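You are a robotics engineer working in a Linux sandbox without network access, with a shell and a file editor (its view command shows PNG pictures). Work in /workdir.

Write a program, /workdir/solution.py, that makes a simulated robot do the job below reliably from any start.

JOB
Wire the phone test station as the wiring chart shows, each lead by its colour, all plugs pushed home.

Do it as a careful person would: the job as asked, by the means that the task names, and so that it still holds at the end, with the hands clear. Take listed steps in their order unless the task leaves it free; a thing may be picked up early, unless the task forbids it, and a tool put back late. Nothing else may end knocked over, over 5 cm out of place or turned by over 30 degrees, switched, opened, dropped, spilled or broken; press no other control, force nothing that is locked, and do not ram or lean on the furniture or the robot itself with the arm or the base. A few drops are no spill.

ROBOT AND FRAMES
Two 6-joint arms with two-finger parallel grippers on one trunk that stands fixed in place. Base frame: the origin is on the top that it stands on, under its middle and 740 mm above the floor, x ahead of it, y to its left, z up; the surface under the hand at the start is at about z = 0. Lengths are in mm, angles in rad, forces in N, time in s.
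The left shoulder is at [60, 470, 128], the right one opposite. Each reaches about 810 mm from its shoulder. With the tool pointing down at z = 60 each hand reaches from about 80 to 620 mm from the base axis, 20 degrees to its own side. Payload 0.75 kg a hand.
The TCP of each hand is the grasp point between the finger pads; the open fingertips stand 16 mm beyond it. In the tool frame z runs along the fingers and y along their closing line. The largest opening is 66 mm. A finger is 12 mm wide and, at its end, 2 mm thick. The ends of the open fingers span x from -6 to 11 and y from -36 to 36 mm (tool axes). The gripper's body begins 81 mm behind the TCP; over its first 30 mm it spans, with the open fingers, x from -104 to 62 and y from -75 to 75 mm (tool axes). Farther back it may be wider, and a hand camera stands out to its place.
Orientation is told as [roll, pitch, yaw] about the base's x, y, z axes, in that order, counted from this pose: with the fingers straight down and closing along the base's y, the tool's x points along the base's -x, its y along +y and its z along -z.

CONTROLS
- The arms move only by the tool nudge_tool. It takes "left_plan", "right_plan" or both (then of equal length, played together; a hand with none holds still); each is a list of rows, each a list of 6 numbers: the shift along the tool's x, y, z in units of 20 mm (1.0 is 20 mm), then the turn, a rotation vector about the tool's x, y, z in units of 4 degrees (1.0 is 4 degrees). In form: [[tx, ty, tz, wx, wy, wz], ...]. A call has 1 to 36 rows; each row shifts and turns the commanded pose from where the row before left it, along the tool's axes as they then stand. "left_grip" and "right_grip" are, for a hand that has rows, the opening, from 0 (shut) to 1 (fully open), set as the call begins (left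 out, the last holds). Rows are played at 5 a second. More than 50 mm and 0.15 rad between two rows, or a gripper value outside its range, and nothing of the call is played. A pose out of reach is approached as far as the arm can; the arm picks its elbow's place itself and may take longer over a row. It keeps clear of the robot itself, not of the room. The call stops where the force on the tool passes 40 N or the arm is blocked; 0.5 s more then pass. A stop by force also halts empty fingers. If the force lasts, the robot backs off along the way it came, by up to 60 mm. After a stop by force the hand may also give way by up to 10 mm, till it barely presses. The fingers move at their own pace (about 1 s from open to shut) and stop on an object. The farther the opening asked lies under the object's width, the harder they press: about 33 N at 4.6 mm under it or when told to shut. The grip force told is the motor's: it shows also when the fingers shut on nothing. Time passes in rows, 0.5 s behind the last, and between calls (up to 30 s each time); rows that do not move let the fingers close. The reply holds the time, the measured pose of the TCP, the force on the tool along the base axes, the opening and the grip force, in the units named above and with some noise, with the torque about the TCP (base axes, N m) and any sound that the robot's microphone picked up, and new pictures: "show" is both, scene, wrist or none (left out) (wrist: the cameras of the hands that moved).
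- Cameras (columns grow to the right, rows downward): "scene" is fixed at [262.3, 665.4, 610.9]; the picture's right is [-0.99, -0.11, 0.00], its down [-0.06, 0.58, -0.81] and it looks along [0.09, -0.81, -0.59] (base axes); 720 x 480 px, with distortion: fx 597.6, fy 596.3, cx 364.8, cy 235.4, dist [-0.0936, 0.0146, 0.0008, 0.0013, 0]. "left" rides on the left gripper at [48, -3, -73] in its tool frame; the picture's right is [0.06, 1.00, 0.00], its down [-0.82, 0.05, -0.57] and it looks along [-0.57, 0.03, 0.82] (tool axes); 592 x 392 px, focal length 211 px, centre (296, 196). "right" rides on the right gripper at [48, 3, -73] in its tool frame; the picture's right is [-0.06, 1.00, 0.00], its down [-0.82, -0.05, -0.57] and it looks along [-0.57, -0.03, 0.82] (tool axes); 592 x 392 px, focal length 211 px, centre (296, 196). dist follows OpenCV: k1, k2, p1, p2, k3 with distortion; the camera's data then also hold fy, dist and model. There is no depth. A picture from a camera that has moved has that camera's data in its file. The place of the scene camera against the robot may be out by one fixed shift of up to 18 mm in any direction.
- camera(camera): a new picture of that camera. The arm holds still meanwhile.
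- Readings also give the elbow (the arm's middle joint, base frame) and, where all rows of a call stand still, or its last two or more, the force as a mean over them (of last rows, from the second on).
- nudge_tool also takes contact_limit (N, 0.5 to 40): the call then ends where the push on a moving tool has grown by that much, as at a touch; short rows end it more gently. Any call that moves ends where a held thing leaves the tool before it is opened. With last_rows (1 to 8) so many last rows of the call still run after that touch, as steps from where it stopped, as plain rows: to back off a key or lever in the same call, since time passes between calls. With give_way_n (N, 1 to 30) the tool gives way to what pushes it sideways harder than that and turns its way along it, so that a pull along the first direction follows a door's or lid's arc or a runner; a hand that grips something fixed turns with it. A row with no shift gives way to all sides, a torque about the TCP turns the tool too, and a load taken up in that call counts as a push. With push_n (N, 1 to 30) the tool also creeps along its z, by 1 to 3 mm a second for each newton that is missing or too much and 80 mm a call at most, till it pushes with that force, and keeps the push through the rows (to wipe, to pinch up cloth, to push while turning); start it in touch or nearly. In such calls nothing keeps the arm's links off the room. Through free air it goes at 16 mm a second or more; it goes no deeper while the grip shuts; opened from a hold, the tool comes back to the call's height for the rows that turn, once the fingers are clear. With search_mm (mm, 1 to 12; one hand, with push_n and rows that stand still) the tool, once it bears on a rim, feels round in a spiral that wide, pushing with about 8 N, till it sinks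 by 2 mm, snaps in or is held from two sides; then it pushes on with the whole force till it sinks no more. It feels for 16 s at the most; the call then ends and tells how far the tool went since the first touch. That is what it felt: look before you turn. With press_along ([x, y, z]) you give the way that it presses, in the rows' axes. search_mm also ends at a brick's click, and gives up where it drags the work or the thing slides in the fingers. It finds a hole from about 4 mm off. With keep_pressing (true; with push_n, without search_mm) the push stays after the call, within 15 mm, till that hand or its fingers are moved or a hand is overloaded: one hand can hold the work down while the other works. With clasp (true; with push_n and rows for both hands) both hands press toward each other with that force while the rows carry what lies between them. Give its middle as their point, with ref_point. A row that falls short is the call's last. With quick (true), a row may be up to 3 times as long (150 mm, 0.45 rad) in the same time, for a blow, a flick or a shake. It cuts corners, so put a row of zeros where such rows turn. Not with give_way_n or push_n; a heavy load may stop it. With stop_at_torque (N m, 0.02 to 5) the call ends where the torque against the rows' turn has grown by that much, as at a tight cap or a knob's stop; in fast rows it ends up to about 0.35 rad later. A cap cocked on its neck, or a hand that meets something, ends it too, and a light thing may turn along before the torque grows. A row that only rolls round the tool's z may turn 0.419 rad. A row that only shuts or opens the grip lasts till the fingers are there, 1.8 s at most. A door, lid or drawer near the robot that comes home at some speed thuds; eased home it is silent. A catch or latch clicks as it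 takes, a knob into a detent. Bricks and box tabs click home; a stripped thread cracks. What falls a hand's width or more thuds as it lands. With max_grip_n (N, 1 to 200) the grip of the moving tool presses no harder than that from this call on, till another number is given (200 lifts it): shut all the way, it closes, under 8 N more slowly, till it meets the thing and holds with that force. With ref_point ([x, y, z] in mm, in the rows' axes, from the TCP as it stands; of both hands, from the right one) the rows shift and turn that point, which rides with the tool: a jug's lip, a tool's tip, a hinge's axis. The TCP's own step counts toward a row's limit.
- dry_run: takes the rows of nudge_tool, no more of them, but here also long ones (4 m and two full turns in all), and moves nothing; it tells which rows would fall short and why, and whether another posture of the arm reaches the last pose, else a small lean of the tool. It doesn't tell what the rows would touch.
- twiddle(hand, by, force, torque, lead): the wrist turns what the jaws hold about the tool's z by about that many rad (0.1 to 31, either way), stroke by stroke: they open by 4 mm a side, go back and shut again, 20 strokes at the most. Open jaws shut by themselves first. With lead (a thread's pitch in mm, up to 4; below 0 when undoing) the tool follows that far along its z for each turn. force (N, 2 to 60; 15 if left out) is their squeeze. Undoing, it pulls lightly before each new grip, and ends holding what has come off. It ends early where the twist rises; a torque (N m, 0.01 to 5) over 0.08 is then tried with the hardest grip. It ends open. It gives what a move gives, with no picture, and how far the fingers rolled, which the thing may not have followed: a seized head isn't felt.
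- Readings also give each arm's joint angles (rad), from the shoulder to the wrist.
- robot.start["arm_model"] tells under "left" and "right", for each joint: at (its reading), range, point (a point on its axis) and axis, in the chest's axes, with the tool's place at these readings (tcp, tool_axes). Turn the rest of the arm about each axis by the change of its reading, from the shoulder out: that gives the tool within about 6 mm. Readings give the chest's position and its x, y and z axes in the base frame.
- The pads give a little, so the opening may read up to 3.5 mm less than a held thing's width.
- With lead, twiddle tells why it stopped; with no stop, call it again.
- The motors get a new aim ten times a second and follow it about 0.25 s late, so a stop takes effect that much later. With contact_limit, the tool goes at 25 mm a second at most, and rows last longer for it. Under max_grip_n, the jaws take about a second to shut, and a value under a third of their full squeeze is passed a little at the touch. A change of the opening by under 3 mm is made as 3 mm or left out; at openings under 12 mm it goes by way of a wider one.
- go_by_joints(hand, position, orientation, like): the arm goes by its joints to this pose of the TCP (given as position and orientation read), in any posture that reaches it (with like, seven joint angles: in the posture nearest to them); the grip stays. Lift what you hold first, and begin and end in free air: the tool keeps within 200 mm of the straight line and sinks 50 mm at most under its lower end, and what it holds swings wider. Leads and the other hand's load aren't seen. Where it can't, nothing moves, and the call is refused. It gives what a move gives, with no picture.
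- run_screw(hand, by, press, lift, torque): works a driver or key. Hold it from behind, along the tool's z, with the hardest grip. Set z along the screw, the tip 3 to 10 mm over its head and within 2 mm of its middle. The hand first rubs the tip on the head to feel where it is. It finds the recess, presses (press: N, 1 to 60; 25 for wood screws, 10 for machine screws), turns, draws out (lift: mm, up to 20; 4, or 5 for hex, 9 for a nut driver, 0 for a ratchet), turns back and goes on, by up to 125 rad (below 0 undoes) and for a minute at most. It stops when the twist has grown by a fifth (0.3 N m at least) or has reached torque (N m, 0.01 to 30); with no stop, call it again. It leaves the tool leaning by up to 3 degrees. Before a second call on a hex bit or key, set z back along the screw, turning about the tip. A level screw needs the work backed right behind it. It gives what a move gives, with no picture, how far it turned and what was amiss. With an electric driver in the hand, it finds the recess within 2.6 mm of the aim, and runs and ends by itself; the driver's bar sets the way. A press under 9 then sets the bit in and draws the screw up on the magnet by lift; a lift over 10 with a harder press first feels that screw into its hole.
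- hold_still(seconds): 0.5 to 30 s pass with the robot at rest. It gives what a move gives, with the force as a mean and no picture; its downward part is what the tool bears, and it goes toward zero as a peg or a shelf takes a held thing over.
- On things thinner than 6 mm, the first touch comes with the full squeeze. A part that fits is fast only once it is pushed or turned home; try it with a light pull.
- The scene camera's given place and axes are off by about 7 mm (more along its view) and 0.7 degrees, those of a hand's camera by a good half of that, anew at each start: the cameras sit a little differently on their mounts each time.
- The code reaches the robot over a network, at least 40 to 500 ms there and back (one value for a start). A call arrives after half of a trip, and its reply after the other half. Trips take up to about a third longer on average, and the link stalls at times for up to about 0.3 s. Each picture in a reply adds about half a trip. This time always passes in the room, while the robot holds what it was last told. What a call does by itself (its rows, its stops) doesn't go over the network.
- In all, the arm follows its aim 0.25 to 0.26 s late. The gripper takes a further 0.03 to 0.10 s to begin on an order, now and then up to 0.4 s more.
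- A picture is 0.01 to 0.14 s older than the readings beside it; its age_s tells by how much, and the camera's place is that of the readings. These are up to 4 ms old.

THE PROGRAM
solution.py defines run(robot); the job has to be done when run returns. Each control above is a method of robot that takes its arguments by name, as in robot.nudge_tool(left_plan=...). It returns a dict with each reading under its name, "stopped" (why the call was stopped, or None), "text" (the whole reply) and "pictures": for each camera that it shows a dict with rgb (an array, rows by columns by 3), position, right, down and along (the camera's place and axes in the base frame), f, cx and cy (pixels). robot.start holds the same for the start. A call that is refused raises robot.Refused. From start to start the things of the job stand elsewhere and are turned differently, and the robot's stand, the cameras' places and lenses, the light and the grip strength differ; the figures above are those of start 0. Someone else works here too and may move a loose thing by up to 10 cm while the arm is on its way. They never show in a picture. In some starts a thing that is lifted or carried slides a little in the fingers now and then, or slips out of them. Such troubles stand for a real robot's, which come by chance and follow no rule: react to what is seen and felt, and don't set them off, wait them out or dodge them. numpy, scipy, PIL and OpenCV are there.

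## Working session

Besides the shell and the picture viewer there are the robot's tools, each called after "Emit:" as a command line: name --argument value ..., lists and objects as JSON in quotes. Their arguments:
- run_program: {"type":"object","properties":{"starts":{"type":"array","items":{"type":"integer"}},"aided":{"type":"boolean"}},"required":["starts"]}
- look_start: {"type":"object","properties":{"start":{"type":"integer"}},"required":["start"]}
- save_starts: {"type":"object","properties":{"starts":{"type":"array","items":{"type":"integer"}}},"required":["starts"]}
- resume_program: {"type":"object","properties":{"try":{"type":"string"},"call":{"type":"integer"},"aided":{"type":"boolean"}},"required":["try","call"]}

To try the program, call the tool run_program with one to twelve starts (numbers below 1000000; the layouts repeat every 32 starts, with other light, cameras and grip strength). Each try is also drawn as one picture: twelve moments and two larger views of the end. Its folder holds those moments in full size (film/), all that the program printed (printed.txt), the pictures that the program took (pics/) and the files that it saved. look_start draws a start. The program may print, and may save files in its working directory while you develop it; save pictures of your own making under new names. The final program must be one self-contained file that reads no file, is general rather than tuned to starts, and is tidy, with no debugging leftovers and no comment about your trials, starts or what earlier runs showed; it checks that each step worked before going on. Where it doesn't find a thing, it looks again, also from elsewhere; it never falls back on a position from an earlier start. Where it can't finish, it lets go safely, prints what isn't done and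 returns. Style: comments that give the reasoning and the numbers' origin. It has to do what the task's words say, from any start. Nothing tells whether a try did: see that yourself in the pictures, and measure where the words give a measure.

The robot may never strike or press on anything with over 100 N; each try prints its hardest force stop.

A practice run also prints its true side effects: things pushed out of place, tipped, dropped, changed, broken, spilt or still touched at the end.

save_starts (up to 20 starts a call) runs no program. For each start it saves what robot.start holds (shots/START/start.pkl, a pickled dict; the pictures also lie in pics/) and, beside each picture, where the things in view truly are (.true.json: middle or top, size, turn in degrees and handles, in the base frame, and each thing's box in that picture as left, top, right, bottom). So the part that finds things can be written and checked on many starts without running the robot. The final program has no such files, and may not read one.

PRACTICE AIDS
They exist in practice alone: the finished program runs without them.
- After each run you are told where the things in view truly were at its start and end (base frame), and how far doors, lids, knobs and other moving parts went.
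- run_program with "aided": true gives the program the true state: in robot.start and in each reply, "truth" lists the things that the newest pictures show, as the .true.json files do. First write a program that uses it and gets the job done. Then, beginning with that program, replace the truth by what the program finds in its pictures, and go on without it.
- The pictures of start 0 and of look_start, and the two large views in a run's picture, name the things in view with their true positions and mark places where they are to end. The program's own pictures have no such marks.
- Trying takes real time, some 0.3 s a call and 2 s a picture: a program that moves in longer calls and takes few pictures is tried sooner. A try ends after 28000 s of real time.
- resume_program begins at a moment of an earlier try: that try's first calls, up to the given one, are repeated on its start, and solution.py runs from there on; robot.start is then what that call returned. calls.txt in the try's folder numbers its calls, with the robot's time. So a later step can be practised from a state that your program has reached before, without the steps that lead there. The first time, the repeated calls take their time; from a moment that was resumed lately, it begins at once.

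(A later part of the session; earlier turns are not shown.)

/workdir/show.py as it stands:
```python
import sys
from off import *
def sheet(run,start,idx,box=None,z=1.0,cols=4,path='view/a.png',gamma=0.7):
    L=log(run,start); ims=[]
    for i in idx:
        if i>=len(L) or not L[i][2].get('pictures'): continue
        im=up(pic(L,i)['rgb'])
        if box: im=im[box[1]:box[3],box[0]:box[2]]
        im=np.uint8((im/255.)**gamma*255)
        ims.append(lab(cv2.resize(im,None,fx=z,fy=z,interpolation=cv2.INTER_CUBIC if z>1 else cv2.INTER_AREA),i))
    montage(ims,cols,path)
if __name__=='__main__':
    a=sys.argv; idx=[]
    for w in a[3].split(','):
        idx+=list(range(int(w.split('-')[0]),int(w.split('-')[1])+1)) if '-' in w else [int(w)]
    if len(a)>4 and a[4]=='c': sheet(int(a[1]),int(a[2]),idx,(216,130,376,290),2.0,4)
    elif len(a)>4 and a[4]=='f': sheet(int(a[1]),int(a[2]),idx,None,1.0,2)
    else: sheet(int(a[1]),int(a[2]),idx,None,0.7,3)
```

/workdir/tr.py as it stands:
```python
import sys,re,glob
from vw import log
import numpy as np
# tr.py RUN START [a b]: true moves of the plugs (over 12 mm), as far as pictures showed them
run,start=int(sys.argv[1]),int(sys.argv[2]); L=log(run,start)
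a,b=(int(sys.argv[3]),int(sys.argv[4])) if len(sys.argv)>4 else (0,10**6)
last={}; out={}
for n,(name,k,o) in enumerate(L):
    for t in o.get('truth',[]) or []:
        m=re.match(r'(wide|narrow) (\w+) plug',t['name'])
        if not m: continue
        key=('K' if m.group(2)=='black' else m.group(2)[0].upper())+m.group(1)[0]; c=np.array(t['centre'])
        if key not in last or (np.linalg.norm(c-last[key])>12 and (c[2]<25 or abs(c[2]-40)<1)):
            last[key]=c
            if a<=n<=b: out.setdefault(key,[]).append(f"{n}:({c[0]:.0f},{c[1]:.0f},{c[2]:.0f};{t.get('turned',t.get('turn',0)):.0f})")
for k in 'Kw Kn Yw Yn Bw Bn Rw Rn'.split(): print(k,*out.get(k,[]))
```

Emit:
run_program --starts '[118,108,119,120,114,116,117,100,101,102,103,104]' --aided true

```text
start 118: the program ran to its end; ended at 701 s after 344 calls; force stops 0; side effects: none; picture: runs/037_start118/film.png
truly, at the start (base frame, mm): yellow test lead middle [141.0, 118.0, 4.0]; wide yellow plug middle [243.0, 178.0, 5.0], turned -74.0 degrees; narrow yellow plug middle [261.0, 111.0, 4.0], turned -74.0 degrees; black test lead middle [111.0, 235.0, 2.0]; wide black plug middle [189.0, 328.0, 5.0], turned -56.0 degrees; narrow black plug middle [226.0, 269.0, 4.0], turned -56.0 degrees; red test lead middle [75.0, -163.0, 2.0]; wide red plug middle [193.0, -132.0, 5.0], turned -92.0 degrees; narrow red plug middle [189.0, -202.0, 4.0], turned -92.0 degrees; blue test lead middle [-13.0, 131.0, 2.0]; wide blue plug middle [108.0, 129.0, 5.0], turned -108.0 degrees; narrow blue plug middle [86.0, 62.0, 4.0], turned -108.0 degrees; wiring chart middle [527.0, 144.0, 162.0], turned -92.0 degrees; power bank shell middle [215.0, -825.0, 17.0], turned 0.0 degrees
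truly, at the end (base frame, mm): yellow test lead middle [188.0, 259.0, 22.0]; wide yellow plug middle [280.0, 248.0, 39.0], turned -90.0 degrees; narrow yellow plug middle [279.0, 335.0, 40.0], turned -90.0 degrees; black test lead middle [182.0, 124.0, 23.0]; wide black plug middle [280.0, 192.0, 40.0], turned -91.0 degrees; narrow black plug middle [279.0, 0.0, 40.0], turned -90.0 degrees; red test lead middle [200.0, 8.0, 23.0]; wide red plug middle [280.0, -91.0, 40.0], turned -92.0 degrees; narrow red plug middle [279.0, 99.0, 40.0], turned -88.0 degrees; blue test lead middle [175.0, -171.0, 19.0]; wide blue plug middle [280.0, -215.0, 39.0], turned -91.0 degrees; narrow blue plug middle [279.0, -139.0, 39.0], turned -90.0 degrees; yellow cloth middle [232.0, 673.0, 25.0], its own corners [[273.0, 561.0, 3.0], [257.0, 669.0, 11.0], [119.0, 748.0, 3.0], [317.0, 737.0, 3.0]], 27% lying open; wiring chart middle [527.0, 144.0, 162.0], turned -92.0 degrees
home 8 calls 344

start 108: the program ran to its end; ended at 951 s after 403 calls; force stops 0; side effects: none; picture: runs/037_start108/film.png
truly, at the start (base frame, mm): yellow test lead middle [269.0, 45.0, 3.0]; wide yellow plug middle [385.0, 5.0, 5.0], turned -126.0 degrees; narrow yellow plug middle [342.0, -50.0, 4.0], turned -125.0 degrees; black test lead middle [278.0, 125.0, 3.0]; wide black plug middle [368.0, 205.0, 5.0], turned -65.0 degrees; narrow black plug middle [398.0, 142.0, 4.0], turned -65.0 degrees; red test lead middle [165.0, -195.0, 2.0]; wide red plug middle [280.0, -232.0, 5.0], turned -124.0 degrees; narrow red plug middle [240.0, -289.0, 4.0], turned -124.0 degrees; blue test lead middle [217.0, -77.0, 2.0]; wide blue plug middle [335.0, -103.0, 5.0], turned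 -119.0 degrees; narrow blue plug middle [300.0, -164.0, 4.0], turned -119.0 degrees; wiring chart middle [667.0, -74.0, 162.0], turned -91.0 degrees
truly, at the end (base frame, mm): yellow test lead middle [326.0, 142.0, 22.0]; wide yellow plug middle [430.0, 98.0, 40.0], turned -91.0 degrees; narrow yellow plug middle [429.0, 185.0, 40.0], turned -90.0 degrees; black test lead middle [324.0, -59.0, 24.0]; wide black plug middle [430.0, 42.0, 40.0], turned -90.0 degrees; narrow black plug middle [429.0, -150.0, 40.0], turned -90.0 degrees; red test lead middle [341.0, -140.0, 33.0]; wide red plug middle [430.0, -241.0, 40.0], turned -91.0 degrees; narrow red plug middle [429.0, -50.0, 40.0], turned -90.0 degrees; blue test lead middle [325.0, -322.0, 21.0]; wide blue plug middle [430.0, -365.0, 40.0], turned -90.0 degrees; narrow blue plug middle [429.0, -289.0, 40.0], turned -90.0 degrees; yellow cloth middle [382.0, 523.0, 25.0], its own corners [[423.0, 411.0, 3.0], [407.0, 519.0, 11.0], [269.0, 598.0, 3.0], [467.0, 587.0, 3.0]], 27% lying open
home 8 calls 403

start 119: the program ran to its end; ended at 1232 s after 494 calls; force stops 3, the hardest at 52 N; side effects: none; picture: runs/037_start119/film.png
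truly, at the start (base frame, mm): yellow test lead middle [64.0, 101.0, 3.0]; wide yellow plug middle [184.0, 77.0, 5.0], turned -118.0 degrees; narrow yellow plug middle [148.0, 16.0, 5.0], turned -118.0 degrees; black test lead middle [108.0, 192.0, 2.0]; wide black plug middle [229.0, 202.0, 5.0], turned -102.0 degrees; narrow black plug middle [213.0, 134.0, 4.0], turned -102.0 degrees; red test lead middle [83.0, -267.0, 2.0]; wide red plug middle [164.0, -177.0, 5.0], turned -59.0 degrees; narrow red plug middle [199.0, -237.0, 4.0], turned -59.0 degrees; blue test lead middle [156.0, 9.0, 2.0]; wide blue plug middle [278.0, 10.0, 5.0], turned -107.0 degrees; narrow blue plug middle [256.0, -57.0, 4.0], turned -107.0 degrees; wiring chart middle [515.0, 5.0, 162.0], turned -95.0 degrees
truly, at the end (base frame, mm): yellow test lead middle [176.0, 190.0, 22.0]; wide yellow plug middle [280.0, 148.0, 40.0], turned -90.0 degrees; narrow yellow plug middle [279.0, 235.0, 40.0], turned -90.0 degrees; black test lead middle [174.0, -4.0, 21.0]; wide black plug middle [280.0, 92.0, 41.0], turned -90.0 degrees; narrow black plug middle [279.0, -100.0, 40.0], turned -90.0 degrees; red test lead middle [195.0, -98.0, 23.0]; wide red plug middle [280.0, -191.0, 40.0], turned -91.0 degrees; narrow red plug middle [279.0, 0.0, 40.0], turned -90.0 degrees; blue test lead middle [172.0, -279.0, 6.0]; wide blue plug middle [280.0, -315.0, 41.0], turned -90.0 degrees; narrow blue plug middle [250.0, -330.0, 4.0], turned -94.0 degrees
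Not done: the blue lead isn't seen to be home in meter IN.
home 7 calls 494

start 120: the program ran to its end; ended at 1276 s after 579 calls; force stops 0; side effects: none; picture: runs/037_start120/film.png
truly, at the start (base frame, mm): yellow test lead middle [252.0, 36.0, 3.0]; wide yellow plug middle [330.0, 130.0, 5.0], turned -57.0 degrees; narrow yellow plug middle [368.0, 71.0, 4.0], turned -57.0 degrees; black test lead middle [243.0, 307.0, 2.0]; wide black plug middle [360.0, 270.0, 5.0], turned -125.0 degrees; narrow black plug middle [317.0, 214.0, 4.0], turned -125.0 degrees; red test lead middle [205.0, -233.0, 2.0]; wide red plug middle [286.0, -143.0, 5.0], turned -59.0 degrees; narrow red plug middle [321.0, -204.0, 4.0], turned -59.0 degrees; blue test lead middle [272.0, -54.0, 4.0]; wide blue plug middle [363.0, -6.0, 5.0], turned -60.0 degrees; narrow blue plug middle [397.0, -67.0, 4.0], turned -60.0 degrees; wiring chart middle [658.0, 72.0, 162.0], turned -92.0 degrees; yellow cloth middle [381.0, 623.0, 25.0], its own corners [[423.0, 511.0, 3.0], [407.0, 619.0, 11.0], [269.0, 698.0, 3.0], [467.0, 687.0, 3.0]], 27% lying open
truly, at the end (base frame, mm): yellow test lead middle [326.0, 241.0, 23.0]; wide yellow plug middle [430.0, 198.0, 40.0], turned -90.0 degrees; narrow yellow plug middle [429.0, 285.0, 40.0], turned -90.0 degrees; black test lead middle [358.0, 44.0, 37.0]; wide black plug middle [430.0, 142.0, 39.0], turned -90.0 degrees; narrow black plug middle [429.0, -50.0, 40.0], turned -90.0 degrees; red test lead middle [353.0, -39.0, 23.0]; wide red plug middle [430.0, -141.0, 40.0], turned -91.0 degrees; narrow red plug middle [429.0, 50.0, 40.0], turned -88.0 degrees; blue test lead middle [367.0, -176.0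, 21.0]; wide blue plug middle [430.0, -265.0, 39.0], turned -91.0 degrees; narrow blue plug middle [429.0, -189.0, 40.0], turned -90.0 degrees; yellow cloth middle [381.0, 623.0, 25.0], its own corners [[423.0, 511.0, 3.0], [407.0, 619.0, 11.0], [269.0, 698.0, 3.0], [467.0, 687.0, 3.0]], 27% lying open
home 8 calls 579

start 114: the program ran to its end; ended at 610 s after 281 calls; force stops 0; side effects: none; picture: runs/037_start114/film.png
truly, at the start (base frame, mm): yellow test lead middle [295.0, 113.0, 2.0]; wide yellow plug middle [415.0, 92.0, 5.0], turned -117.0 degrees; narrow yellow plug middle [382.0, 30.0, 4.0], turned -116.0 degrees; black test lead middle [251.0, 235.0, 2.0]; wide black plug middle [373.0, 237.0, 5.0], turned -106.0 degrees; narrow black plug middle [353.0, 170.0, 4.0], turned -106.0 degrees; red test lead middle [205.0, -159.0, 2.0]; wide red plug middle [322.0, -127.0, 5.0], turned -91.0 degrees; narrow red plug middle [319.0, -197.0, 4.0], turned -91.0 degrees; blue test lead middle [164.0, 53.0, 3.0]; wide blue plug middle [277.0, 101.0, 5.0], turned -84.0 degrees; narrow blue plug middle [282.0, 28.0, 4.0], turned -85.0 degrees; wiring chart middle [666.0, -16.0, 162.0], turned -92.0 degrees
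truly, at the end (base frame, mm): yellow test lead middle [326.0, 240.0, 22.0]; wide yellow plug middle [430.0, 198.0, 40.0], turned -90.0 degrees; narrow yellow plug middle [429.0, 285.0, 40.0], turned -90.0 degrees; black test lead middle [324.0, 46.0, 19.0]; wide black plug middle [430.0, 142.0, 40.0], turned -90.0 degrees; narrow black plug middle [429.0, -50.0, 40.0], turned -91.0 degrees; red test lead middle [341.0, -47.0, 29.0]; wide red plug middle [430.0, -141.0, 40.0], turned -91.0 degrees; narrow red plug middle [429.0, 50.0, 40.0], turned -90.0 degrees; blue test lead middle [325.0, -221.0, 22.0]; wide blue plug middle [430.0, -265.0, 40.0], turned -90.0 degrees; narrow blue plug middle [429.0, -189.0, 41.0], turned -90.0 degrees
home 8 calls 281

start 116: the program ran to its end; ended at 755 s after 356 calls; force stops 0; side effects: none; picture: runs/037_start116/film.png
truly, at the start (base frame, mm): yellow test lead middle [206.0, 92.0, 3.0]; wide yellow plug middle [343.0, 103.0, 5.0], turned -99.0 degrees; narrow yellow plug middle [292.0, 29.0, 4.0], turned -95.0 degrees; black test lead middle [227.0, 288.0, 2.0]; wide black plug middle [342.0, 248.0, 5.0], turned -126.0 degrees; narrow black plug middle [299.0, 192.0, 4.0], turned -126.0 degrees; red test lead middle [193.0, -129.0, 2.0]; wide red plug middle [313.0, -108.0, 5.0], turned -97.0 degrees; narrow red plug middle [303.0, -177.0, 4.0], turned -97.0 degrees; blue test lead middle [155.0, 26.0, 2.0]; wide blue plug middle [268.0, 72.0, 5.0], turned -88.0 degrees; narrow blue plug middle [273.0, 1.0, 4.0], turned -85.0 degrees; wiring chart middle [662.0, 83.0, 162.0], turned -88.0 degrees
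truly, at the end (base frame, mm): yellow test lead middle [326.0, 239.0, 23.0]; wide yellow plug middle [430.0, 198.0, 41.0], turned -90.0 degrees; narrow yellow plug middle [429.0, 285.0, 40.0], turned -90.0 degrees; black test lead middle [324.0, 46.0, 20.0]; wide black plug middle [430.0, 142.0, 39.0], turned -90.0 degrees; narrow black plug middle [429.0, -50.0, 40.0], turned -91.0 degrees; red test lead middle [347.0, -45.0, 22.0]; wide red plug middle [430.0, -140.0, 40.0], turned -92.0 degrees; narrow red plug middle [429.0, 50.0, 40.0], turned -89.0 degrees; blue test lead middle [328.0, -242.0, 21.0]; wide blue plug middle [431.0, -265.0, 40.0], turned -90.0 degrees; narrow blue plug middle [429.0, -189.0, 40.0], turned -90.0 degrees
home 8 calls 356

start 117: the program ran to its end; ended at 663 s after 291 calls; force stops 0; side effects: none; picture: runs/037_start117/film.png
truly, at the start (base frame, mm): yellow test lead middle [276.0, 127.0, 3.0]; wide yellow plug middle [396.0, 130.0, 5.0], turned -106.0 degrees; narrow yellow plug middle [375.0, 63.0, 4.0], turned -106.0 degrees; black test lead middle [259.0, 276.0, 2.0]; wide black plug middle [374.0, 237.0, 5.0], turned -125.0 degrees; narrow black plug middle [333.0, 181.0, 4.0], turned -125.0 degrees; red test lead middle [192.0, -132.0, 2.0]; wide red plug middle [282.0, -50.0, 5.0], turned -64.0 degrees; narrow red plug middle [311.0, -113.0, 4.0], turned -64.0 degrees; blue test lead middle [176.0, 64.0, 2.0]; wide blue plug middle [295.0, 90.0, 5.0], turned -94.0 degrees; narrow blue plug middle [288.0, 20.0, 4.0], turned -94.0 degrees; wiring chart middle [646.0, -21.0, 162.0], turned -95.0 degrees
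truly, at the end (base frame, mm): yellow test lead middle [331.0, 230.0, 22.0]; wide yellow plug middle [430.0, 198.0, 40.0], turned -90.0 degrees; narrow yellow plug middle [429.0, 285.0, 40.0], turned -90.0 degrees; black test lead middle [324.0, 46.0, 20.0]; wide black plug middle [430.0, 142.0, 40.0], turned -90.0 degrees; narrow black plug middle [429.0, -50.0, 40.0], turned -91.0 degrees; red test lead middle [346.0, -48.0, 22.0]; wide red plug middle [430.0, -141.0, 40.0], turned -90.0 degrees; narrow red plug middle [429.0, 50.0, 40.0], turned -90.0 degrees; blue test lead middle [325.0, -228.0, 21.0]; wide blue plug middle [431.0, -265.0, 40.0], turned -90.0 degrees; narrow blue plug middle [429.0, -189.0, 40.0], turned -90.0 degrees
home 8 calls 291

start 100: the program ran to its end; ended at 741 s after 316 calls; force stops 0; side effects: none; picture: runs/037_start100/film.png
truly, at the start (base frame, mm): yellow test lead middle [147.0, 99.0, 2.0]; wide yellow plug middle [266.0, 124.0, 5.0], turned -95.0 degrees; narrow yellow plug middle [258.0, 55.0, 4.0], turned -95.0 degrees; black test lead middle [173.0, 273.0, 2.0]; wide black plug middle [287.0, 316.0, 5.0], turned -86.0 degrees; narrow black plug middle [290.0, 246.0, 4.0], turned -86.0 degrees; red test lead middle [168.0, -203.0, 2.0]; wide red plug middle [285.0, -171.0, 5.0], turned -92.0 degrees; narrow red plug middle [282.0, -241.0, 4.0], turned -92.0 degrees; blue test lead middle [78.0, 83.0, 3.0]; wide blue plug middle [199.0, 82.0, 5.0], turned -108.0 degrees; narrow blue plug middle [177.0, 14.0, 4.0], turned -105.0 degrees; wiring chart middle [575.0, 80.0, 162.0], turned -92.0 degrees; yellow cloth middle [282.0, 623.0, 25.0], its own corners [[323.0, 511.0, 3.0],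 [307.0, 619.0, 11.0], [169.0, 698.0, 3.0], [367.0, 687.0, 3.0]], 27% lying open
truly, at the end (base frame, mm): yellow test lead middle [226.0, 241.0, 22.0]; wide yellow plug middle [330.0, 198.0, 40.0], turned -90.0 degrees; narrow yellow plug middle [329.0, 285.0, 40.0], turned -90.0 degrees; black test lead middle [224.0, 46.0, 20.0]; wide black plug middle [330.0, 142.0, 40.0], turned -90.0 degrees; narrow black plug middle [329.0, -50.0, 40.0], turned -90.0 degrees; red test lead middle [244.0, -48.0, 25.0]; wide red plug middle [330.0, -141.0, 40.0], turned -91.0 degrees; narrow red plug middle [329.0, 50.0, 41.0], turned -90.0 degrees; blue test lead middle [226.0, -214.0, 20.0]; wide blue plug middle [330.0, -265.0, 39.0], turned -90.0 degrees; narrow blue plug middle [329.0, -189.0, 40.0], turned -89.0 degrees; yellow cloth middle [282.0, 623.0, 25.0], its own corners [[323.0, 511.0, 3.0], [307.0, 619.0, 11.0], [169.0, 698.0, 3.0], [367.0, 687.0, 3.0]], 27% lying open
home 8 calls 316

start 101: the program ran to its end; ended at 757 s after 341 calls; force stops 0; side effects: none; picture: runs/037_start101/film.png
truly, at the start (base frame, mm): yellow test lead middle [204.0, 137.0, 4.0]; wide yellow plug middle [323.0, 136.0, 5.0], turned -110.0 degrees; narrow yellow plug middle [305.0, 67.0, 4.0], turned -108.0 degrees; black test lead middle [286.0, 201.0, 2.0]; wide black plug middle [369.0, 292.0, 5.0], turned -59.0 degrees; narrow black plug middle [401.0, 230.0, 4.0], turned -59.0 degrees; red test lead middle [156.0, -154.0, 2.0]; wide red plug middle [272.0, -119.0, 5.0], turned -90.0 degrees; narrow red plug middle [271.0, -189.0, 4.0], turned -90.0 degrees; blue test lead middle [170.0, 2.0, 2.0]; wide blue plug middle [291.0,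 3.0, 5.0], turned -107.0 degrees; narrow blue plug middle [270.0, -64.0, 4.0], turned -107.0 degrees; wiring chart middle [646.0, -65.0, 162.0], turned -94.0 degrees
truly, at the end (base frame, mm): yellow test lead middle [326.0, 237.0, 23.0]; wide yellow plug middle [430.0, 198.0, 40.0], turned -90.0 degrees; narrow yellow plug middle [429.0, 285.0, 40.0], turned -90.0 degrees; black test lead middle [323.0, 46.0, 18.0]; wide black plug middle [430.0, 142.0, 39.0], turned -90.0 degrees; narrow black plug middle [429.0, -50.0, 39.0], turned -92.0 degrees; red test lead middle [355.0, -61.0, 26.0]; wide red plug middle [430.0, -141.0, 40.0], turned -91.0 degrees; narrow red plug middle [429.0, 50.0, 40.0], turned -89.0 degrees; blue test lead middle [377.0, -167.0, 25.0]; wide blue plug middle [430.0, -265.0, 40.0], turned -90.0 degrees; yellow cloth middle [382.0, 623.0, 25.0], its own corners [[423.0, 511.0, 3.0], [407.0, 619.0, 11.0], [269.0, 698.0, 3.0], [467.0, 687.0, 3.0]], 27% lying open
home 8 calls 341

start 102: the program ran to its end; ended at 589 s after 279 calls; force stops 0; side effects: none; picture: runs/037_start102/film.png
truly, at the start (base frame, mm): yellow test lead middle [172.0, 192.0, 2.0]; wide yellow plug middle [294.0, 184.0, 5.0], turned -110.0 degrees; narrow yellow plug middle [268.0, 119.0, 4.0], turned -110.0 degrees; black test lead middle [159.0, 291.0, 2.0]; wide black plug middle [280.0, 294.0, 5.0], turned -105.0 degrees; narrow black plug middle [261.0, 227.0, 4.0], turned -105.0 degrees; red test lead middle [199.0, -122.0, 2.0]; wide red plug middle [320.0, -111.0, 5.0], turned -101.0 degrees; narrow red plug middle [305.0, -179.0, 4.0], turned -101.0 degrees; blue test lead middle [255.0, 22.0, 2.0]; wide blue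 plug middle [376.0, 24.0, 5.0], turned -106.0 degrees; narrow blue plug middle [355.0, -43.0, 4.0], turned -106.0 degrees; power bank shell middle [315.0, -825.0, 17.0], turned 0.0 degrees
truly, at the end (base frame, mm): yellow test lead middle [276.0, 295.0, 23.0]; wide yellow plug middle [380.0, 248.0, 40.0], turned -91.0 degrees; narrow yellow plug middle [379.0, 335.0, 40.0], turned -90.0 degrees; black test lead middle [274.0, 95.0, 21.0]; wide black plug middle [380.0, 192.0, 41.0], turned -90.0 degrees; narrow black plug middle [379.0, 0.0, 40.0], turned -90.0 degrees; red test lead middle [290.0, 7.0, 33.0]; wide red plug middle [380.0, -91.0, 40.0], turned -91.0 degrees; narrow red plug middle [379.0, 100.0, 40.0], turned -90.0 degrees; blue test lead middle [275.0, -173.0, 20.0]; wide blue plug middle [380.0, -215.0, 40.0], turned -90.0 degrees; narrow blue plug middle [379.0, -139.0, 40.0], turned -90.0 degrees
home 8 calls 279

start 103: the program ran to its end; ended at 568 s after 281 calls; force stops 0; side effects: none; picture: runs/037_start103/film.png
truly, at the start (base frame, mm): yellow test lead middle [180.0, 164.0, 2.0]; wide yellow plug middle [298.0, 135.0, 5.0], turned -120.0 degrees; narrow yellow plug middle [262.0, 76.0, 4.0], turned -120.0 degrees; black test lead middle [162.0, 299.0, 2.0]; wide black plug middle [283.0, 299.0, 5.0], turned -107.0 degrees; narrow black plug middle [262.0, 232.0, 4.0], turned -107.0 degrees; red test lead middle [46.0, -215.0, 2.0]; wide red plug middle [137.0, -135.0, 5.0], turned -66.0 degrees; narrow red plug middle [165.0, -200.0, 4.0], turned -66.0 degrees; blue test lead middle [165.0, -74.0, 2.0]; wide blue plug middle [281.0, -39.0, 5.0], turned -90.0 degrees; narrow blue plug middle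 [280.0, -109.0, 4.0], turned -90.0 degrees; wiring chart middle [576.0, 58.0, 162.0], turned -91.0 degrees
truly, at the end (base frame, mm): yellow test lead middle [226.0, 241.0, 22.0]; wide yellow plug middle [330.0, 198.0, 40.0], turned -90.0 degrees; narrow yellow plug middle [329.0, 285.0, 40.0], turned -90.0 degrees; black test lead middle [224.0, 46.0, 20.0]; wide black plug middle [330.0, 142.0, 41.0], turned -90.0 degrees; narrow black plug middle [329.0, -50.0, 40.0], turned -91.0 degrees; red test lead middle [244.0, -48.0, 24.0]; wide red plug middle [330.0, -141.0, 40.0], turned -91.0 degrees; narrow red plug middle [329.0, 50.0, 40.0], turned -90.0 degrees; blue test lead middle [225.0, -224.0, 21.0]; wide blue plug middle [330.0, -265.0, 40.0], turned -90.0 degrees; narrow blue plug middle [329.0, -189.0, 40.0], turned -90.0 degrees; yellow cloth middle [282.0, 623.0, 25.0], its own corners [[323.0, 511.0, 3.0], [307.0, 619.0, 11.0], [169.0, 698.0, 3.0], [367.0, 687.0, 3.0]], 27% lying open
home 8 calls 281

start 104: the program ran to its end; ended at 752 s after 339 calls; force stops 0; side effects: none; picture: runs/037_start104/film.png
truly, at the start (base frame, mm): yellow test lead middle [216.0, 73.0, 2.0]; wide yellow plug middle [318.0, 139.0, 5.0], turned -74.0 degrees; narrow yellow plug middle [336.0, 71.0, 4.0], turned -74.0 degrees; black test lead middle [212.0, 303.0, 2.0]; wide black plug middle [332.0, 283.0, 5.0], turned -116.0 degrees; narrow black plug middle [301.0, 221.0, 4.0], turned -116.0 degrees; red test lead middle [84.0, -99.0, 4.0]; blue test lead middle [183.0, -89.0, 2.0]; wide blue plug middle [257.0, 9.0, 5.0], turned -53.0 degrees; narrow blue plug middle [295.0, -50.0, 4.0], turned -53.0 degrees; yellow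 cloth middle [332.0, 673.0, 25.0], its own corners [[373.0, 561.0, 3.0], [357.0, 669.0, 11.0], [219.0, 748.0, 3.0], [417.0, 737.0, 3.0]], 27% lying open; wiring chart middle [591.0, 62.0, 162.0], turned -90.0 degrees; power bank shell middle [315.0, -825.0, 17.0], turned 0.0 degrees
truly, at the end (base frame, mm): yellow test lead middle [276.0, 289.0, 22.0]; wide yellow plug middle [380.0, 248.0, 40.0], turned -90.0 degrees; narrow yellow plug middle [379.0, 335.0, 40.0], turned -90.0 degrees; black test lead middle [274.0, 96.0, 20.0]; wide black plug middle [380.0, 192.0, 40.0], turned -90.0 degrees; narrow black plug middle [379.0, 0.0, 40.0], turned -91.0 degrees; red test lead middle [296.0, 4.0, 23.0]; wide red plug middle [380.0, -91.0, 41.0], turned -90.0 degrees; narrow red plug middle [379.0, 100.0, 40.0], turned -89.0 degrees; blue test lead middle [275.0, -184.0, 22.0]; wide blue plug middle [380.0, -215.0, 40.0], turned -90.0 degrees; narrow blue plug middle [379.0, -139.0, 40.0], turned -89.0 degrees
home 8 calls 339
```

```bash
cd /workdir && python3 sm.py 037 | fold -w 230
```

```text
== 100 | S blue/yellow| PASS blue red -276| 22 B>IN c0 P shift| 47 B>POWER c0 P shift| 65 R>OUT c0 +| PASS black yellow 18| 93 K>pink c0 +| 120 K>PHONE c50 P shift w16.6| 140 Y>READER c0 +| 162 Y>battery c0 +| 186 K>PHONE c0 +| 21
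2 R>green c0 +| 256 B>IN c0 +| 282 B>POWER c0 +
== 101 | S yellow/black| PASS blue red -225| 20 B>IN c0 P shift| 42 B>POWER c0 +| 69 R>OUT c0 +| PASS yellow black 324| 98 Y>READER c0 P shift| 116 Y>battery c0 P shift| 136 K>pink c0 shift| 152 K>pink c0 shift| 170 K>pink c0 +| 1
95 K>PHONE c0 +| 219 Y>battery c0 +| 245 Y>READER c80 +| 271 R>green c137 +| 305 B>IN c0 +| I 335 pink 0.32 -1.8 -2| I 336 pink 0.24 -1.9 -3
== 102 | S | PASS blue red -217| 20 B>IN c0 P shift| 38 B>POWER c0 +| 63 R>OUT c0 +| PASS black yellow 80| 90 K>pink c0 +| 115 K>PHONE c0 P shift| 134 Y>READER c0 +| 155 Y>battery c0 +| 181 K>PHONE c0 +| 204 R>green c0 shift| 221 
R>green c0 +| 243 B>IN c0 +| I 273 pink 0.41 -1.3 0
== 103 | S | PASS blue red -233| 20 B>IN c0 P shift| 38 B>POWER c0 +| 63 R>OUT c0 +| PASS black yellow 40| 92 K>pink c0 +| 119 K>PHONE c0 P shift| 139 Y>READER c0 +| 164 Y>battery c0 +| 186 K>PHONE c0 +| 209 R>green c0 +| 245 B>IN
 c0 +
== 104 | S red/blue| PASS yellow black 315| 21 Y>READER c0 P shift| 41 Y>battery c0 - +| PASS red blue 40| 80 R>OUT c0 P shift| 97 R>green c0 +| 128 B>IN c0 !140 stopped in row 4 (right hand): the| 143 B>IN c0 +| 166 B>POWER c0 +|
 193 R>OUT c0 shift - +| 247 K>pink c4 +| 277 K>PHONE c6 +| 303 Y>READER c239 +| I 331 PHONE 0.47 0.2 0| I 332 PHONE 0.57 0.2 0
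== 108 | S black/yellow yellow/black| 22 Y>READER c0 UNLINK| S black/yellow| PASS blue red -324| 52 B>IN c0 P shift| 71 B>POWER c0 +| 96 R>OUT c0 +| PASS black yellow -86| 125 K>pink c0 shift| 143 K>pink c0 w12.9| 159 K>pink c0 w6
.7| 175 K>pink c0 w6.7| 191 K>pink c0 +| 219 K>PHONE c70 P shift w17.0 !231 the arm can't get there| 240 K>PHONE c56 P shift| 262 Y>READER c0 +| 284 Y>battery c0 +| 307 K>PHONE c0 +| 330 R>green c67 - +| 366 B>IN c0 +| I 394 PHONE
 0.4 -0.0 0| I 395 PHONE 0.37 0.1 0| I 396 PHONE 0.22 -0.3 1
== 114 | S blue/yellow| PASS blue red -230| 20 B>IN c0 P shift| 40 B>POWER c30 +| 65 R>OUT c0 +| PASS black yellow -4| 95 K>pink c0 +| 123 K>PHONE c0 P shift| 142 Y>READER c0 +| 165 Y>battery c0 +| 190 K>PHONE c0 +| 216 R>green c0
 +| 244 B>IN c0 +
== 116 | S yellow/blue| PASS yellow black 283| 21 Y>READER c0 P shift| 38 Y>battery c0 +| PASS blue red -211| 67 B>IN c0 P shift| 89 B>POWER c0 +| 115 R>OUT c0 +| 140 R>green c0 - +| 173 B>IN c0 shift !196 the plug doesn't sit wel
l in the| 202 B>IN c0 +| 230 K>pink c0 shift !248 the plug sits too askew in the| 255 K>pink c115 !267 the plug sits too askew in the| 273 K>pink c60 +| 297 K>PHONE c0 +| 321 Y>READER c141 +
== 117 | S yellow/blue| PASS yellow black 274| 21 Y>READER c0 P shift| 40 Y>battery c0 +| PASS blue red -146| 75 B>IN c0 +| 104 B>POWER c0 +| 129 R>OUT c0 +| 152 R>green c0 shift| 168 R>green c0 shift| 184 R>green c0 +| 209 K>pink
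 c0 +| 233 K>PHONE c0 +| 258 Y>READER c121 +
== 118 | S yellow/blue| PASS yellow black 368| 21 Y>READER c0 P shift| 38 Y>battery c0 P shift| 55 Y>battery c0 P shift| PASS blue red -233| 62 B>IN c0 P shift| 85 B>POWER c0 P shift| 103 R>OUT c0 +| 126 R>green c0 shift| 142 R>gr
een c0 +| 168 B>POWER c0 +| 191 B>IN c0 +| 220 K>pink c0 - +| 260 K>PHONE c0 +| 285 Y>READER c0 +| 311 Y>battery c0 +| I 342 IN 0.87 1.6 1
== 119 | S yellow/blue| PASS yellow black 240| 21 Y>READER c0 P shift| 38 Y>battery c58 P shift| PASS blue red -269| 60 B>IN c0 P shift| 80 B>POWER c0 +| 106 R>OUT c0 +| 130 R>green c0 +| 153 B>IN c59 shift-CABLE w1.6| 163 B>IN c0
 shift-CABLE w3.4| 173 B>IN c0 shift-CABLE w3.4| 184 B>IN c26 shift-CABLE w2.2| 194 B>IN c114 shift-CABLE w2.2| 204 B>IN c82 shift-CABLE w1.6| 213 B>IN c6 shift w0.0 !222 the fingers are 0.0 mm apart on shift-CABLE| 241 B>it c0 !2
45 stopped in row 5 (right hand): the| 251 K>pink c0 shift| 269 K>pink c0 +| 292 K>PHONE c0 +| 318 Y>battery c0 +| 343 Y>READER c105 + shift-CABLE| 396 B>it c0 !401 stopped in row 5 (right hand): the shift-CABLE| 429 B>it c0 !434 
stopped in row 6 (right hand): the
== 120 | S yellow/blue blue/yellow| 21 Y>battery c0 UNLINK| S blue/yellow| PASS blue red -238| 52 B>IN c0 P shift| 70 B>POWER c80 - !96 the plug sits too askew in the| 102 B>POWER c0 +| 128 R>OUT c0 +| PASS black yellow -63| 159 K
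>pink c0 P shift| 180 K>PHONE c0 P shift shift| 227 K>it c0| 231 Y>READER c0 +| 256 Y>battery c0 + !313 right hand out of reach, approached as| 315 R>green c113 shift| 334 R>green c0 shift| 352 R>green c0 +| 377 B>IN c0 +| 454 K>p
ink c288 !458 the plug isn't where it was| 462 K>pink c44 +| 493 K>PHONE c0 shift| 511 K>PHONE c0 shift| 529 K>PHONE c15 shift| 545 K>PHONE c3 +
```

```bash
cd /workdir && awk '/^153 /,/^251 /' runs/037_start119/notes.txt | grep -v "push\|nose\|wiggle\|down" | cut -c1-150 | head -90; python3 tr.py 37 119 60 500 | grep ^B; python3 tr.py 37 101 300 500 | grep ^B; grep inspect runs/037_start101/notes.txt; python3 show.py 37 119 80,153,163,173,184,194,204,213,226,241,242,243
```

```text
153 blue meter IN [ 243. -322.] 29 merit 0.65 crossed 59 None 
   shift grip right 0.05 [-39.   0.] 253.9 22
   cable 154 [0. 0. 0. 0. 0. 0.]
   shut 159 1.6 [-0.   0.7 -0.4] [-0.2  0.2  6.6]
   drag [-30.7 -16.8]
   look 163 right [ 213. -339.] (64, 71)
      saw blue narrow [ 238. -347.] 15 0.85
163 blue meter IN [ 238. -347.] 15 merit 0.85 crossed 0 None 
   shift grip right 0.05 [-39.   0.] 253.9 27
   cable 164 [0. 0. 0. 0. 0. 0.]
   shut 169 3.4 [ 0.4  1.4 -1. ] [-0.6  0.8  5. ]
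   drag [-25.7  23.7]
   look 173 right [ 204. -355.] (58, 60)
      saw blue narrow [ 234. -333.] 10 0.85
173 blue meter IN [ 234. -333.] 10 merit 0.85 crossed 0 None 
   shift grip right 0.05 [-39.  -0.] 253.9 28
   cable 174 [0. 0. 0. 0. 0. 0.]
   shut 179 3.4 [ 0.5  1.6 -0.5] [-1.1 -0.9  9.5]
   drag [-37.4  40.3]
   look 183 right [ 180. -342.] (72, 75)
      saw blue narrow [ 239. -312.] 15 0.62
   look 184 right [ 239. -312.] (87, 96)
      saw blue narrow [ 238. -312.] 15 0.77
184 blue meter IN [ 238. -312.] 15 merit 0.77 crossed 26 None 
   shift grip right 0.05 [-55.   0.] 255.8 21
   cable 185 [-0.1  0.5  0.   0.   0.   0. ]
   shut 189 2.2 [ 0.   0.5 -0.5] [-1.2 -1.2 10. ]
   drag [-36.9  40.8]
   look 193 right [ 185. -327.] (75, 80)
      saw blue narrow [ 259. -326.] 6 0.83
   look 194 right [ 259. -326.] (64, 68)
      saw blue narrow [ 258. -326.] 6 0.8
194 blue meter IN [ 258. -326.] 6 merit 0.8 crossed 114 None 
   shift grip right 0.25 [-43.   0.] 254.5 20
   cable 195 [-0.1  0.5  0.   0.   0.   0. ]
   shut 200 2.2 [ 0.1  1.3 -0.6] [-2.9 -1.2 10.5]
   drag [-32.3  13.5]
   look 204 right [ 223. -329.] (76, 80)
      saw blue narrow [ 235. -318.] 12 0.78
204 blue meter IN [ 235. -318.] 12 merit 0.78 crossed 82 None 
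   shift grip right 0.05 [-39.   0.] 253.9 23
   cable 205 [0. 0. 0. 0. 0. 0.]
   shut 209 1.6 [ 0.3  2.1 -0.5] [-0.   0.9  6.5]
   drag [-33.5  10. ]
   look 213 right [ 201. -325.] (88, 90)
      saw blue narrow [ 231. -326.] 4 0.83
213 blue meter IN [ 231. -326.] 4 merit 0.83 crossed 6 None 
   shift grip right 0.3 [-10.   0.] 11.4 41
   spot [ 166. -215.] -23
   pull 6
   hover 214 0.93 [-0.3  0.3  0.1 -0.   0.1 -0.2] (81, 85)
   hover 217 0.99 [ 7.7 -8.9  0.5  2.7  0.8 -6. ] (35, 37)
   shut 222 0.0 [2.4 4.9 7. ] [-4.5  0.2  9. ]
SETBACK 222 the fingers are 0.0 mm apart on a thing 12 mm wide
   look 225 right [ 231. -326.] (72, 77)
      saw blue narrow [ 249. -330.] -5 0.84
   look 226 right [ 224. -332.] (73, 77)
      saw blue narrow [ 249. -330.] -4 0.85
   look 227 right [ 224. -207.] (129, 143)
   look 228 right [ 224. -457.] (7, 8)
   look 229 right [ 104. -332.] (22, 23)
      saw blue narrow [ 250. -330.] -5 0.87
   look 230 right [ 250. -330.] (63, 67)
      saw blue narrow [ 249. -330.] -5 0.85
   look 231 right [ 104. -207.] (65, 70)
      saw blue wide [ 262. -329.] 136 0.44
   look 232 right [ 104. -457.] (0, 0)
      saw blue narrow [  -3. -737.] 180 0.32
      saw blue wide [  -1. -734.] 180 0.32
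   look 233 right [224. -82.] (135, 161)
   look 234 right [104. -82.] (84, 88)
   look 236 left [224.  43.] (119, 143)
   look 237 left [104.  43.] (13, 13)
   look 238 left [224. 168.] (91, 118)
   look 239 left [104. 168.] (50, 61)
   look 240 left [224. 293.] (54, 62)
   look 241 left [104. 293.] (17, 17)
   shift grip right 0.05 [-55.  -7.] 443.7 12
241 blue stir it [  -1. -734.] STIR crossed 0
   cable 243 [ 0.5 -1.9  0.   0.   0.   0. ]
SETBACK 245 stopped in row 5 (right hand): the force on the tool passed its limit at 52 N (the readings are from after the stop); the commanded pose i
   look 249 left [228. 205.] (126, 143)
      saw black narrow [215. 134.] -12 0.74
      saw black wide [230. 203.] -12 0.9
   look 250 left [215. 134.] (84, 109)
      saw black wide [235. 330.] 3 0.32
      saw black narrow [215. 134.] -12 0.91
   look 251 left [215. 134.] (88, 118)
      saw black narrow [235. 328.] -3 0.36
      saw black narrow [215. 135.] -12 0.92
Bw 72:(260,-19,10;0) 73:(239,-69,5;0) 95:(268,-314,40;0) 156:(280,-315,40;0)
Bn 73:(199,-293,18;0) 75:(199,-294,6;0) 90:(202,-317,9;0) 94:(216,-315,4;0) 95:(230,-318,4;0) 100:(242,-323,4;0) 160:(218,-339,8;0) 161:(229,-342,4;0) 162:(240,-348,4;0) 170:(215,-324,10;0) 172:(234,-333,4;0) 180:(200,-291,10;0) 182:(233,-309,4;0) 188:(243,-317,4;0) 190:(209,-275,6;0) 192:(259,-326,4;0) 201:(229,-312,9;0) 207:(238,-320,4;0) 210:(207,-307,10;0) 212:(230,-324,4;0) 217:(240,-334,4;0)
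Bw
Bn 316:(404,-188,40;0) 317:(419,-188,40;0)
inspect 330 battery reader LINK 0.75 0.6 0 1.0 (121, 131)
inspect 331 computer READER 0.96 0.8 -1 1.0 (89, 111)
inspect 332 computer PHONE 0.73 1.1 0 0.72567046 (95, 131)
inspect 333 green phone 0.88 0.8 1 1.0 (185, 208)
inspect 335 pink phone 0.32 -1.8 -2 1.0 (171, 191)
inspect 336 pink phone 0.24 -1.9 -3 1.0 (163, 183)
inspect 337 pink phone 0.7 1.3 -1 0.9999101 (134, 139)
inspect 338 meter OUT 0.97 0.6 -1 0.99714434 (110, 135)
inspect 339 meter IN 0.89 0.6 -1 1.0 (95, 107)
inspect 340 charger POWER 0.9 0.6 -1 0.9920054 (72, 86)
```

View /workdir/view/a.png

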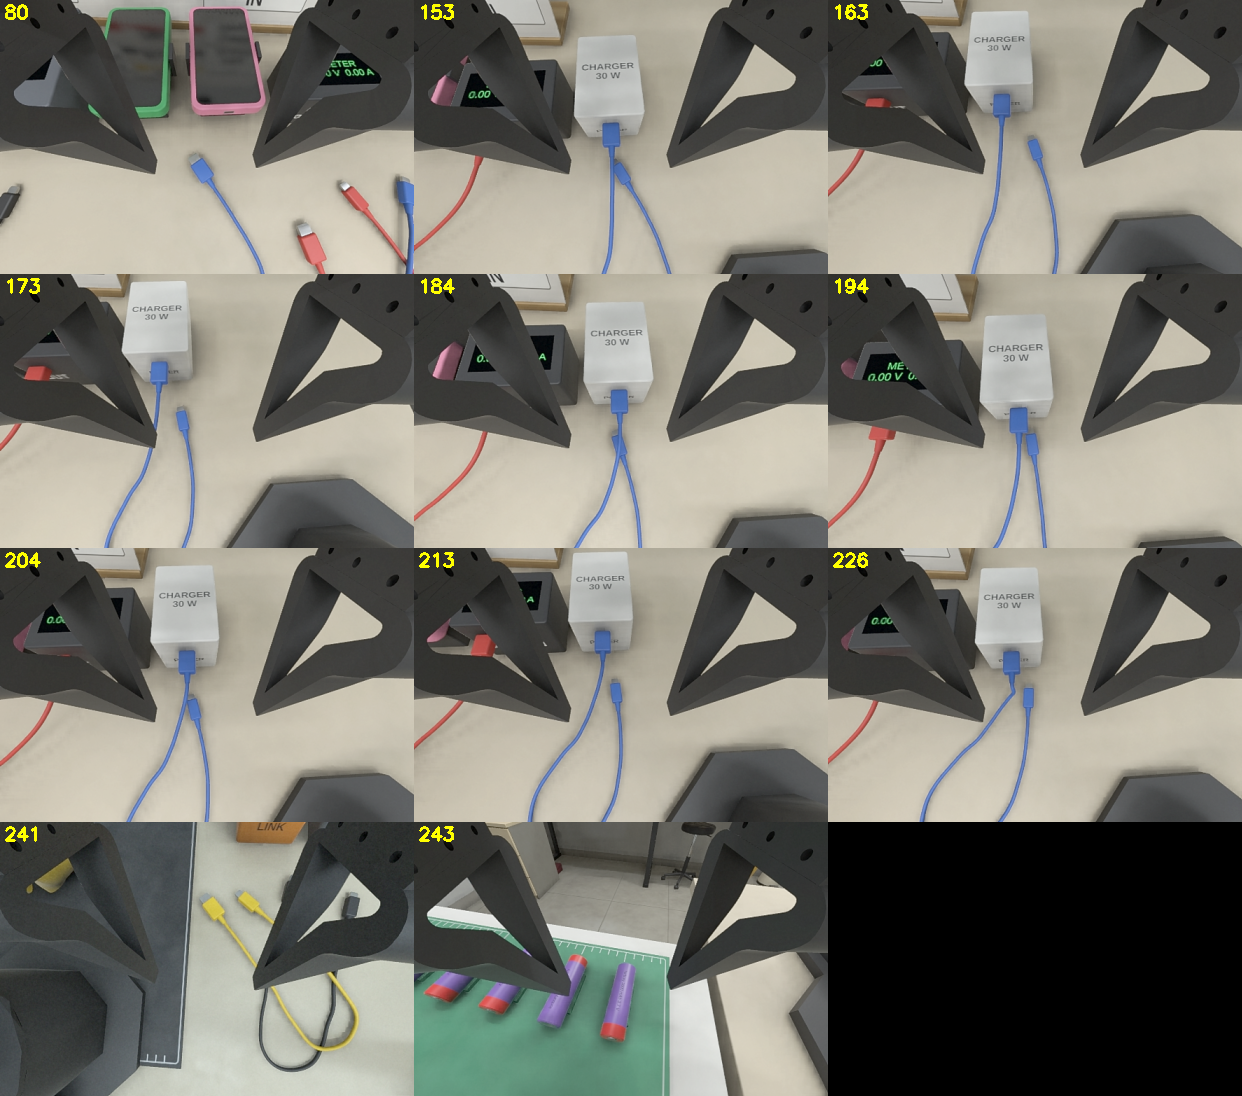

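```bash
cd /workdir && awk '/^159 /,/^231 /' runs/037_start120/notes.txt | grep -v "push\|nose\|wiggle\|down" | cut -c1-150 | head -70; python3 tr.py 37 120 150 600 | grep ^K; python3 show.py 37 120 159,180,199,200,201,202,227,228,402,403,454,462,493,511,529
```

```text
159 black pink phone [319. 213.] -35 merit 0.83 crossed 0 None PARK [-inf -63.]
   shift grip left 0.3 [-10.   0.] 1.0 41
   spot [323. -86.] -46
   pull 6
   hover 161 0.85 [ 0.1 -0.4  0.1 -1.6  1.2 -0.1] (172, 214)
   hover 164 0.69 [-1.3  0.1  0.8  0.   0.2 -0. ] (30, 53)
   shut 168 11.5 [ 2.6  1.4 -1. ] [-0.4  1.8  5.6]
   free 169 166 0.0
   swing [319. 215. 240.] [321.  95. 240.] [322. -26. 240.]
   look 177 right [323. -86.] (109, 114)
      saw black narrow [315. 114.] -107 0.31
      saw black narrow [333. -77.] -75 0.94
   look 179 left [361. 270.] (126, 131)
      saw black wide [328. 194.] 79 0.79
   look 180 left [328. 194.] (83, 97)
      saw black narrow [355. 378.] -3 0.32
      saw black wide [357. 380.] 3 0.32
      saw black wide [329. 197.] 79 0.9
180 black computer PHONE [329. 197.] 79 merit 0.9 crossed 0 None PARK [-inf -63.]
   shift grip left 0.3 [-10.   0.] 1.0 41
   spot [214. -90.] -23
   pull 6
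   hover 182 0.87 [ 2.4 -2.6 -0.  -1.2 -0.6 -0. ] (11, 11)
   hover 185 0.78 [-0.2  0.2 -0.1 -1.7  0.1  0. ] (8, 8)
   shut 191 15.8 [-1.8 -0.3 -1.1] [-2.   0.5  6.6]
   free 192 261 0.0
   swing [329. 192. 240.] [283.  79. 240.] [237. -34. 180.]
   look 199 left [214. -90.] (210, 219)
      saw black narrow [ 214. -111.] -52 0.34
      saw black narrow [329. -48.] -27 0.87
   look 200 left [329. 197.] (96, 109)
      saw black narrow [355. 377.] -2 0.32
   look 201 left [364. 252.] (130, 138)
   look 202 left [364. 127.] (84, 97)
      saw black narrow [327. -51.] -19 0.59
   look 203 left [244. 252.] (40, 48)
      saw black wide [436. 379.] 3 0.31
   look 204 left [244. 127.] (47, 54)
   look 205 left [364. 377.] (43, 44)
   look 206 left [364.   2.] (174, 178)
      saw black narrow [327. -49.] -25 0.74
   look 207 left [244. 377.] (33, 33)
   look 208 left [244.   2.] (75, 76)
      saw black narrow [218.   6.] 146 0.3
      saw black narrow [328. -49.] -25 0.86
   look 209 left [124. 252.] (0, 0)
      saw black narrow [311. 377.] -179 0.31
      saw black wide [313. 379.] 179 0.32
   look 210 left [124. 127.] (0, 0)
   look 212 right [ 364. -123.] (119, 128)
      saw black narrow [326. -46.] -26 0.84
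   look 213 right [ 244. -123.] (56, 62)
      saw black narrow [ 210. -105.] -52 0.51
   look 215 left [124. 377.] (0, 0)
   look 216 left [124.   2.] (0, 0)
      saw black narrow [334. -50.] -25 0.75
   look 218 right [ 124. -123.] (0, 0)
      saw black narrow [ 217. -107.] -49 0.5
      saw black wide [ 214. -108.] -55 0.51
      saw black narrow [332. -45.] -26 0.67
   look 220 left [ 214. -108.] (278, 290)
      saw black narrow [ 215. -111.] -53 0.59
      saw black narrow [330. -47.] -27 0.83
   look 222 right [ 364. -248.] (94, 107)
      saw black wide [327. -42.] -107 0.31
      saw black narrow [324. -45.] -11 0.39
   look 223 right [ 244. -248.] (42, 50)
      saw black narrow [ 208. -101.] -52 0.54
   look 224 right [ 124. -248.] (0, 0)
   look 225 right [ 364. -373.] (22, 22)
Kw 170:(351,231,9;0) 171:(329,199,8;0) 194:(214,-88,22;0) 196:(214,-91,6;0) 198:(209,-107,10;0) 470:(190,-106,5;0) 505:(199,-64,21;0) 507:(198,-65,7;0) 509:(197,-81,5;0) 523:(214,-5,21;0) 525:(213,-6,6;0) 527:(205,-27,5;0) 539:(196,27,21;0) 541:(199,25,6;0) 543:(193,6,5;0) 559:(417,142,40;0)
Kn 171:(322,-83,20;0) 173:(322,-85,8;0) 175:(330,-75,5;0) 193:(315,-52,7;0) 194:(325,-45,7;0) 240:(318,-32,4;0) 457:(331,-13,4;0) 458:(334,3,4;0) 473:(405,-49,40;0) 474:(421,-50,40;0)
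```

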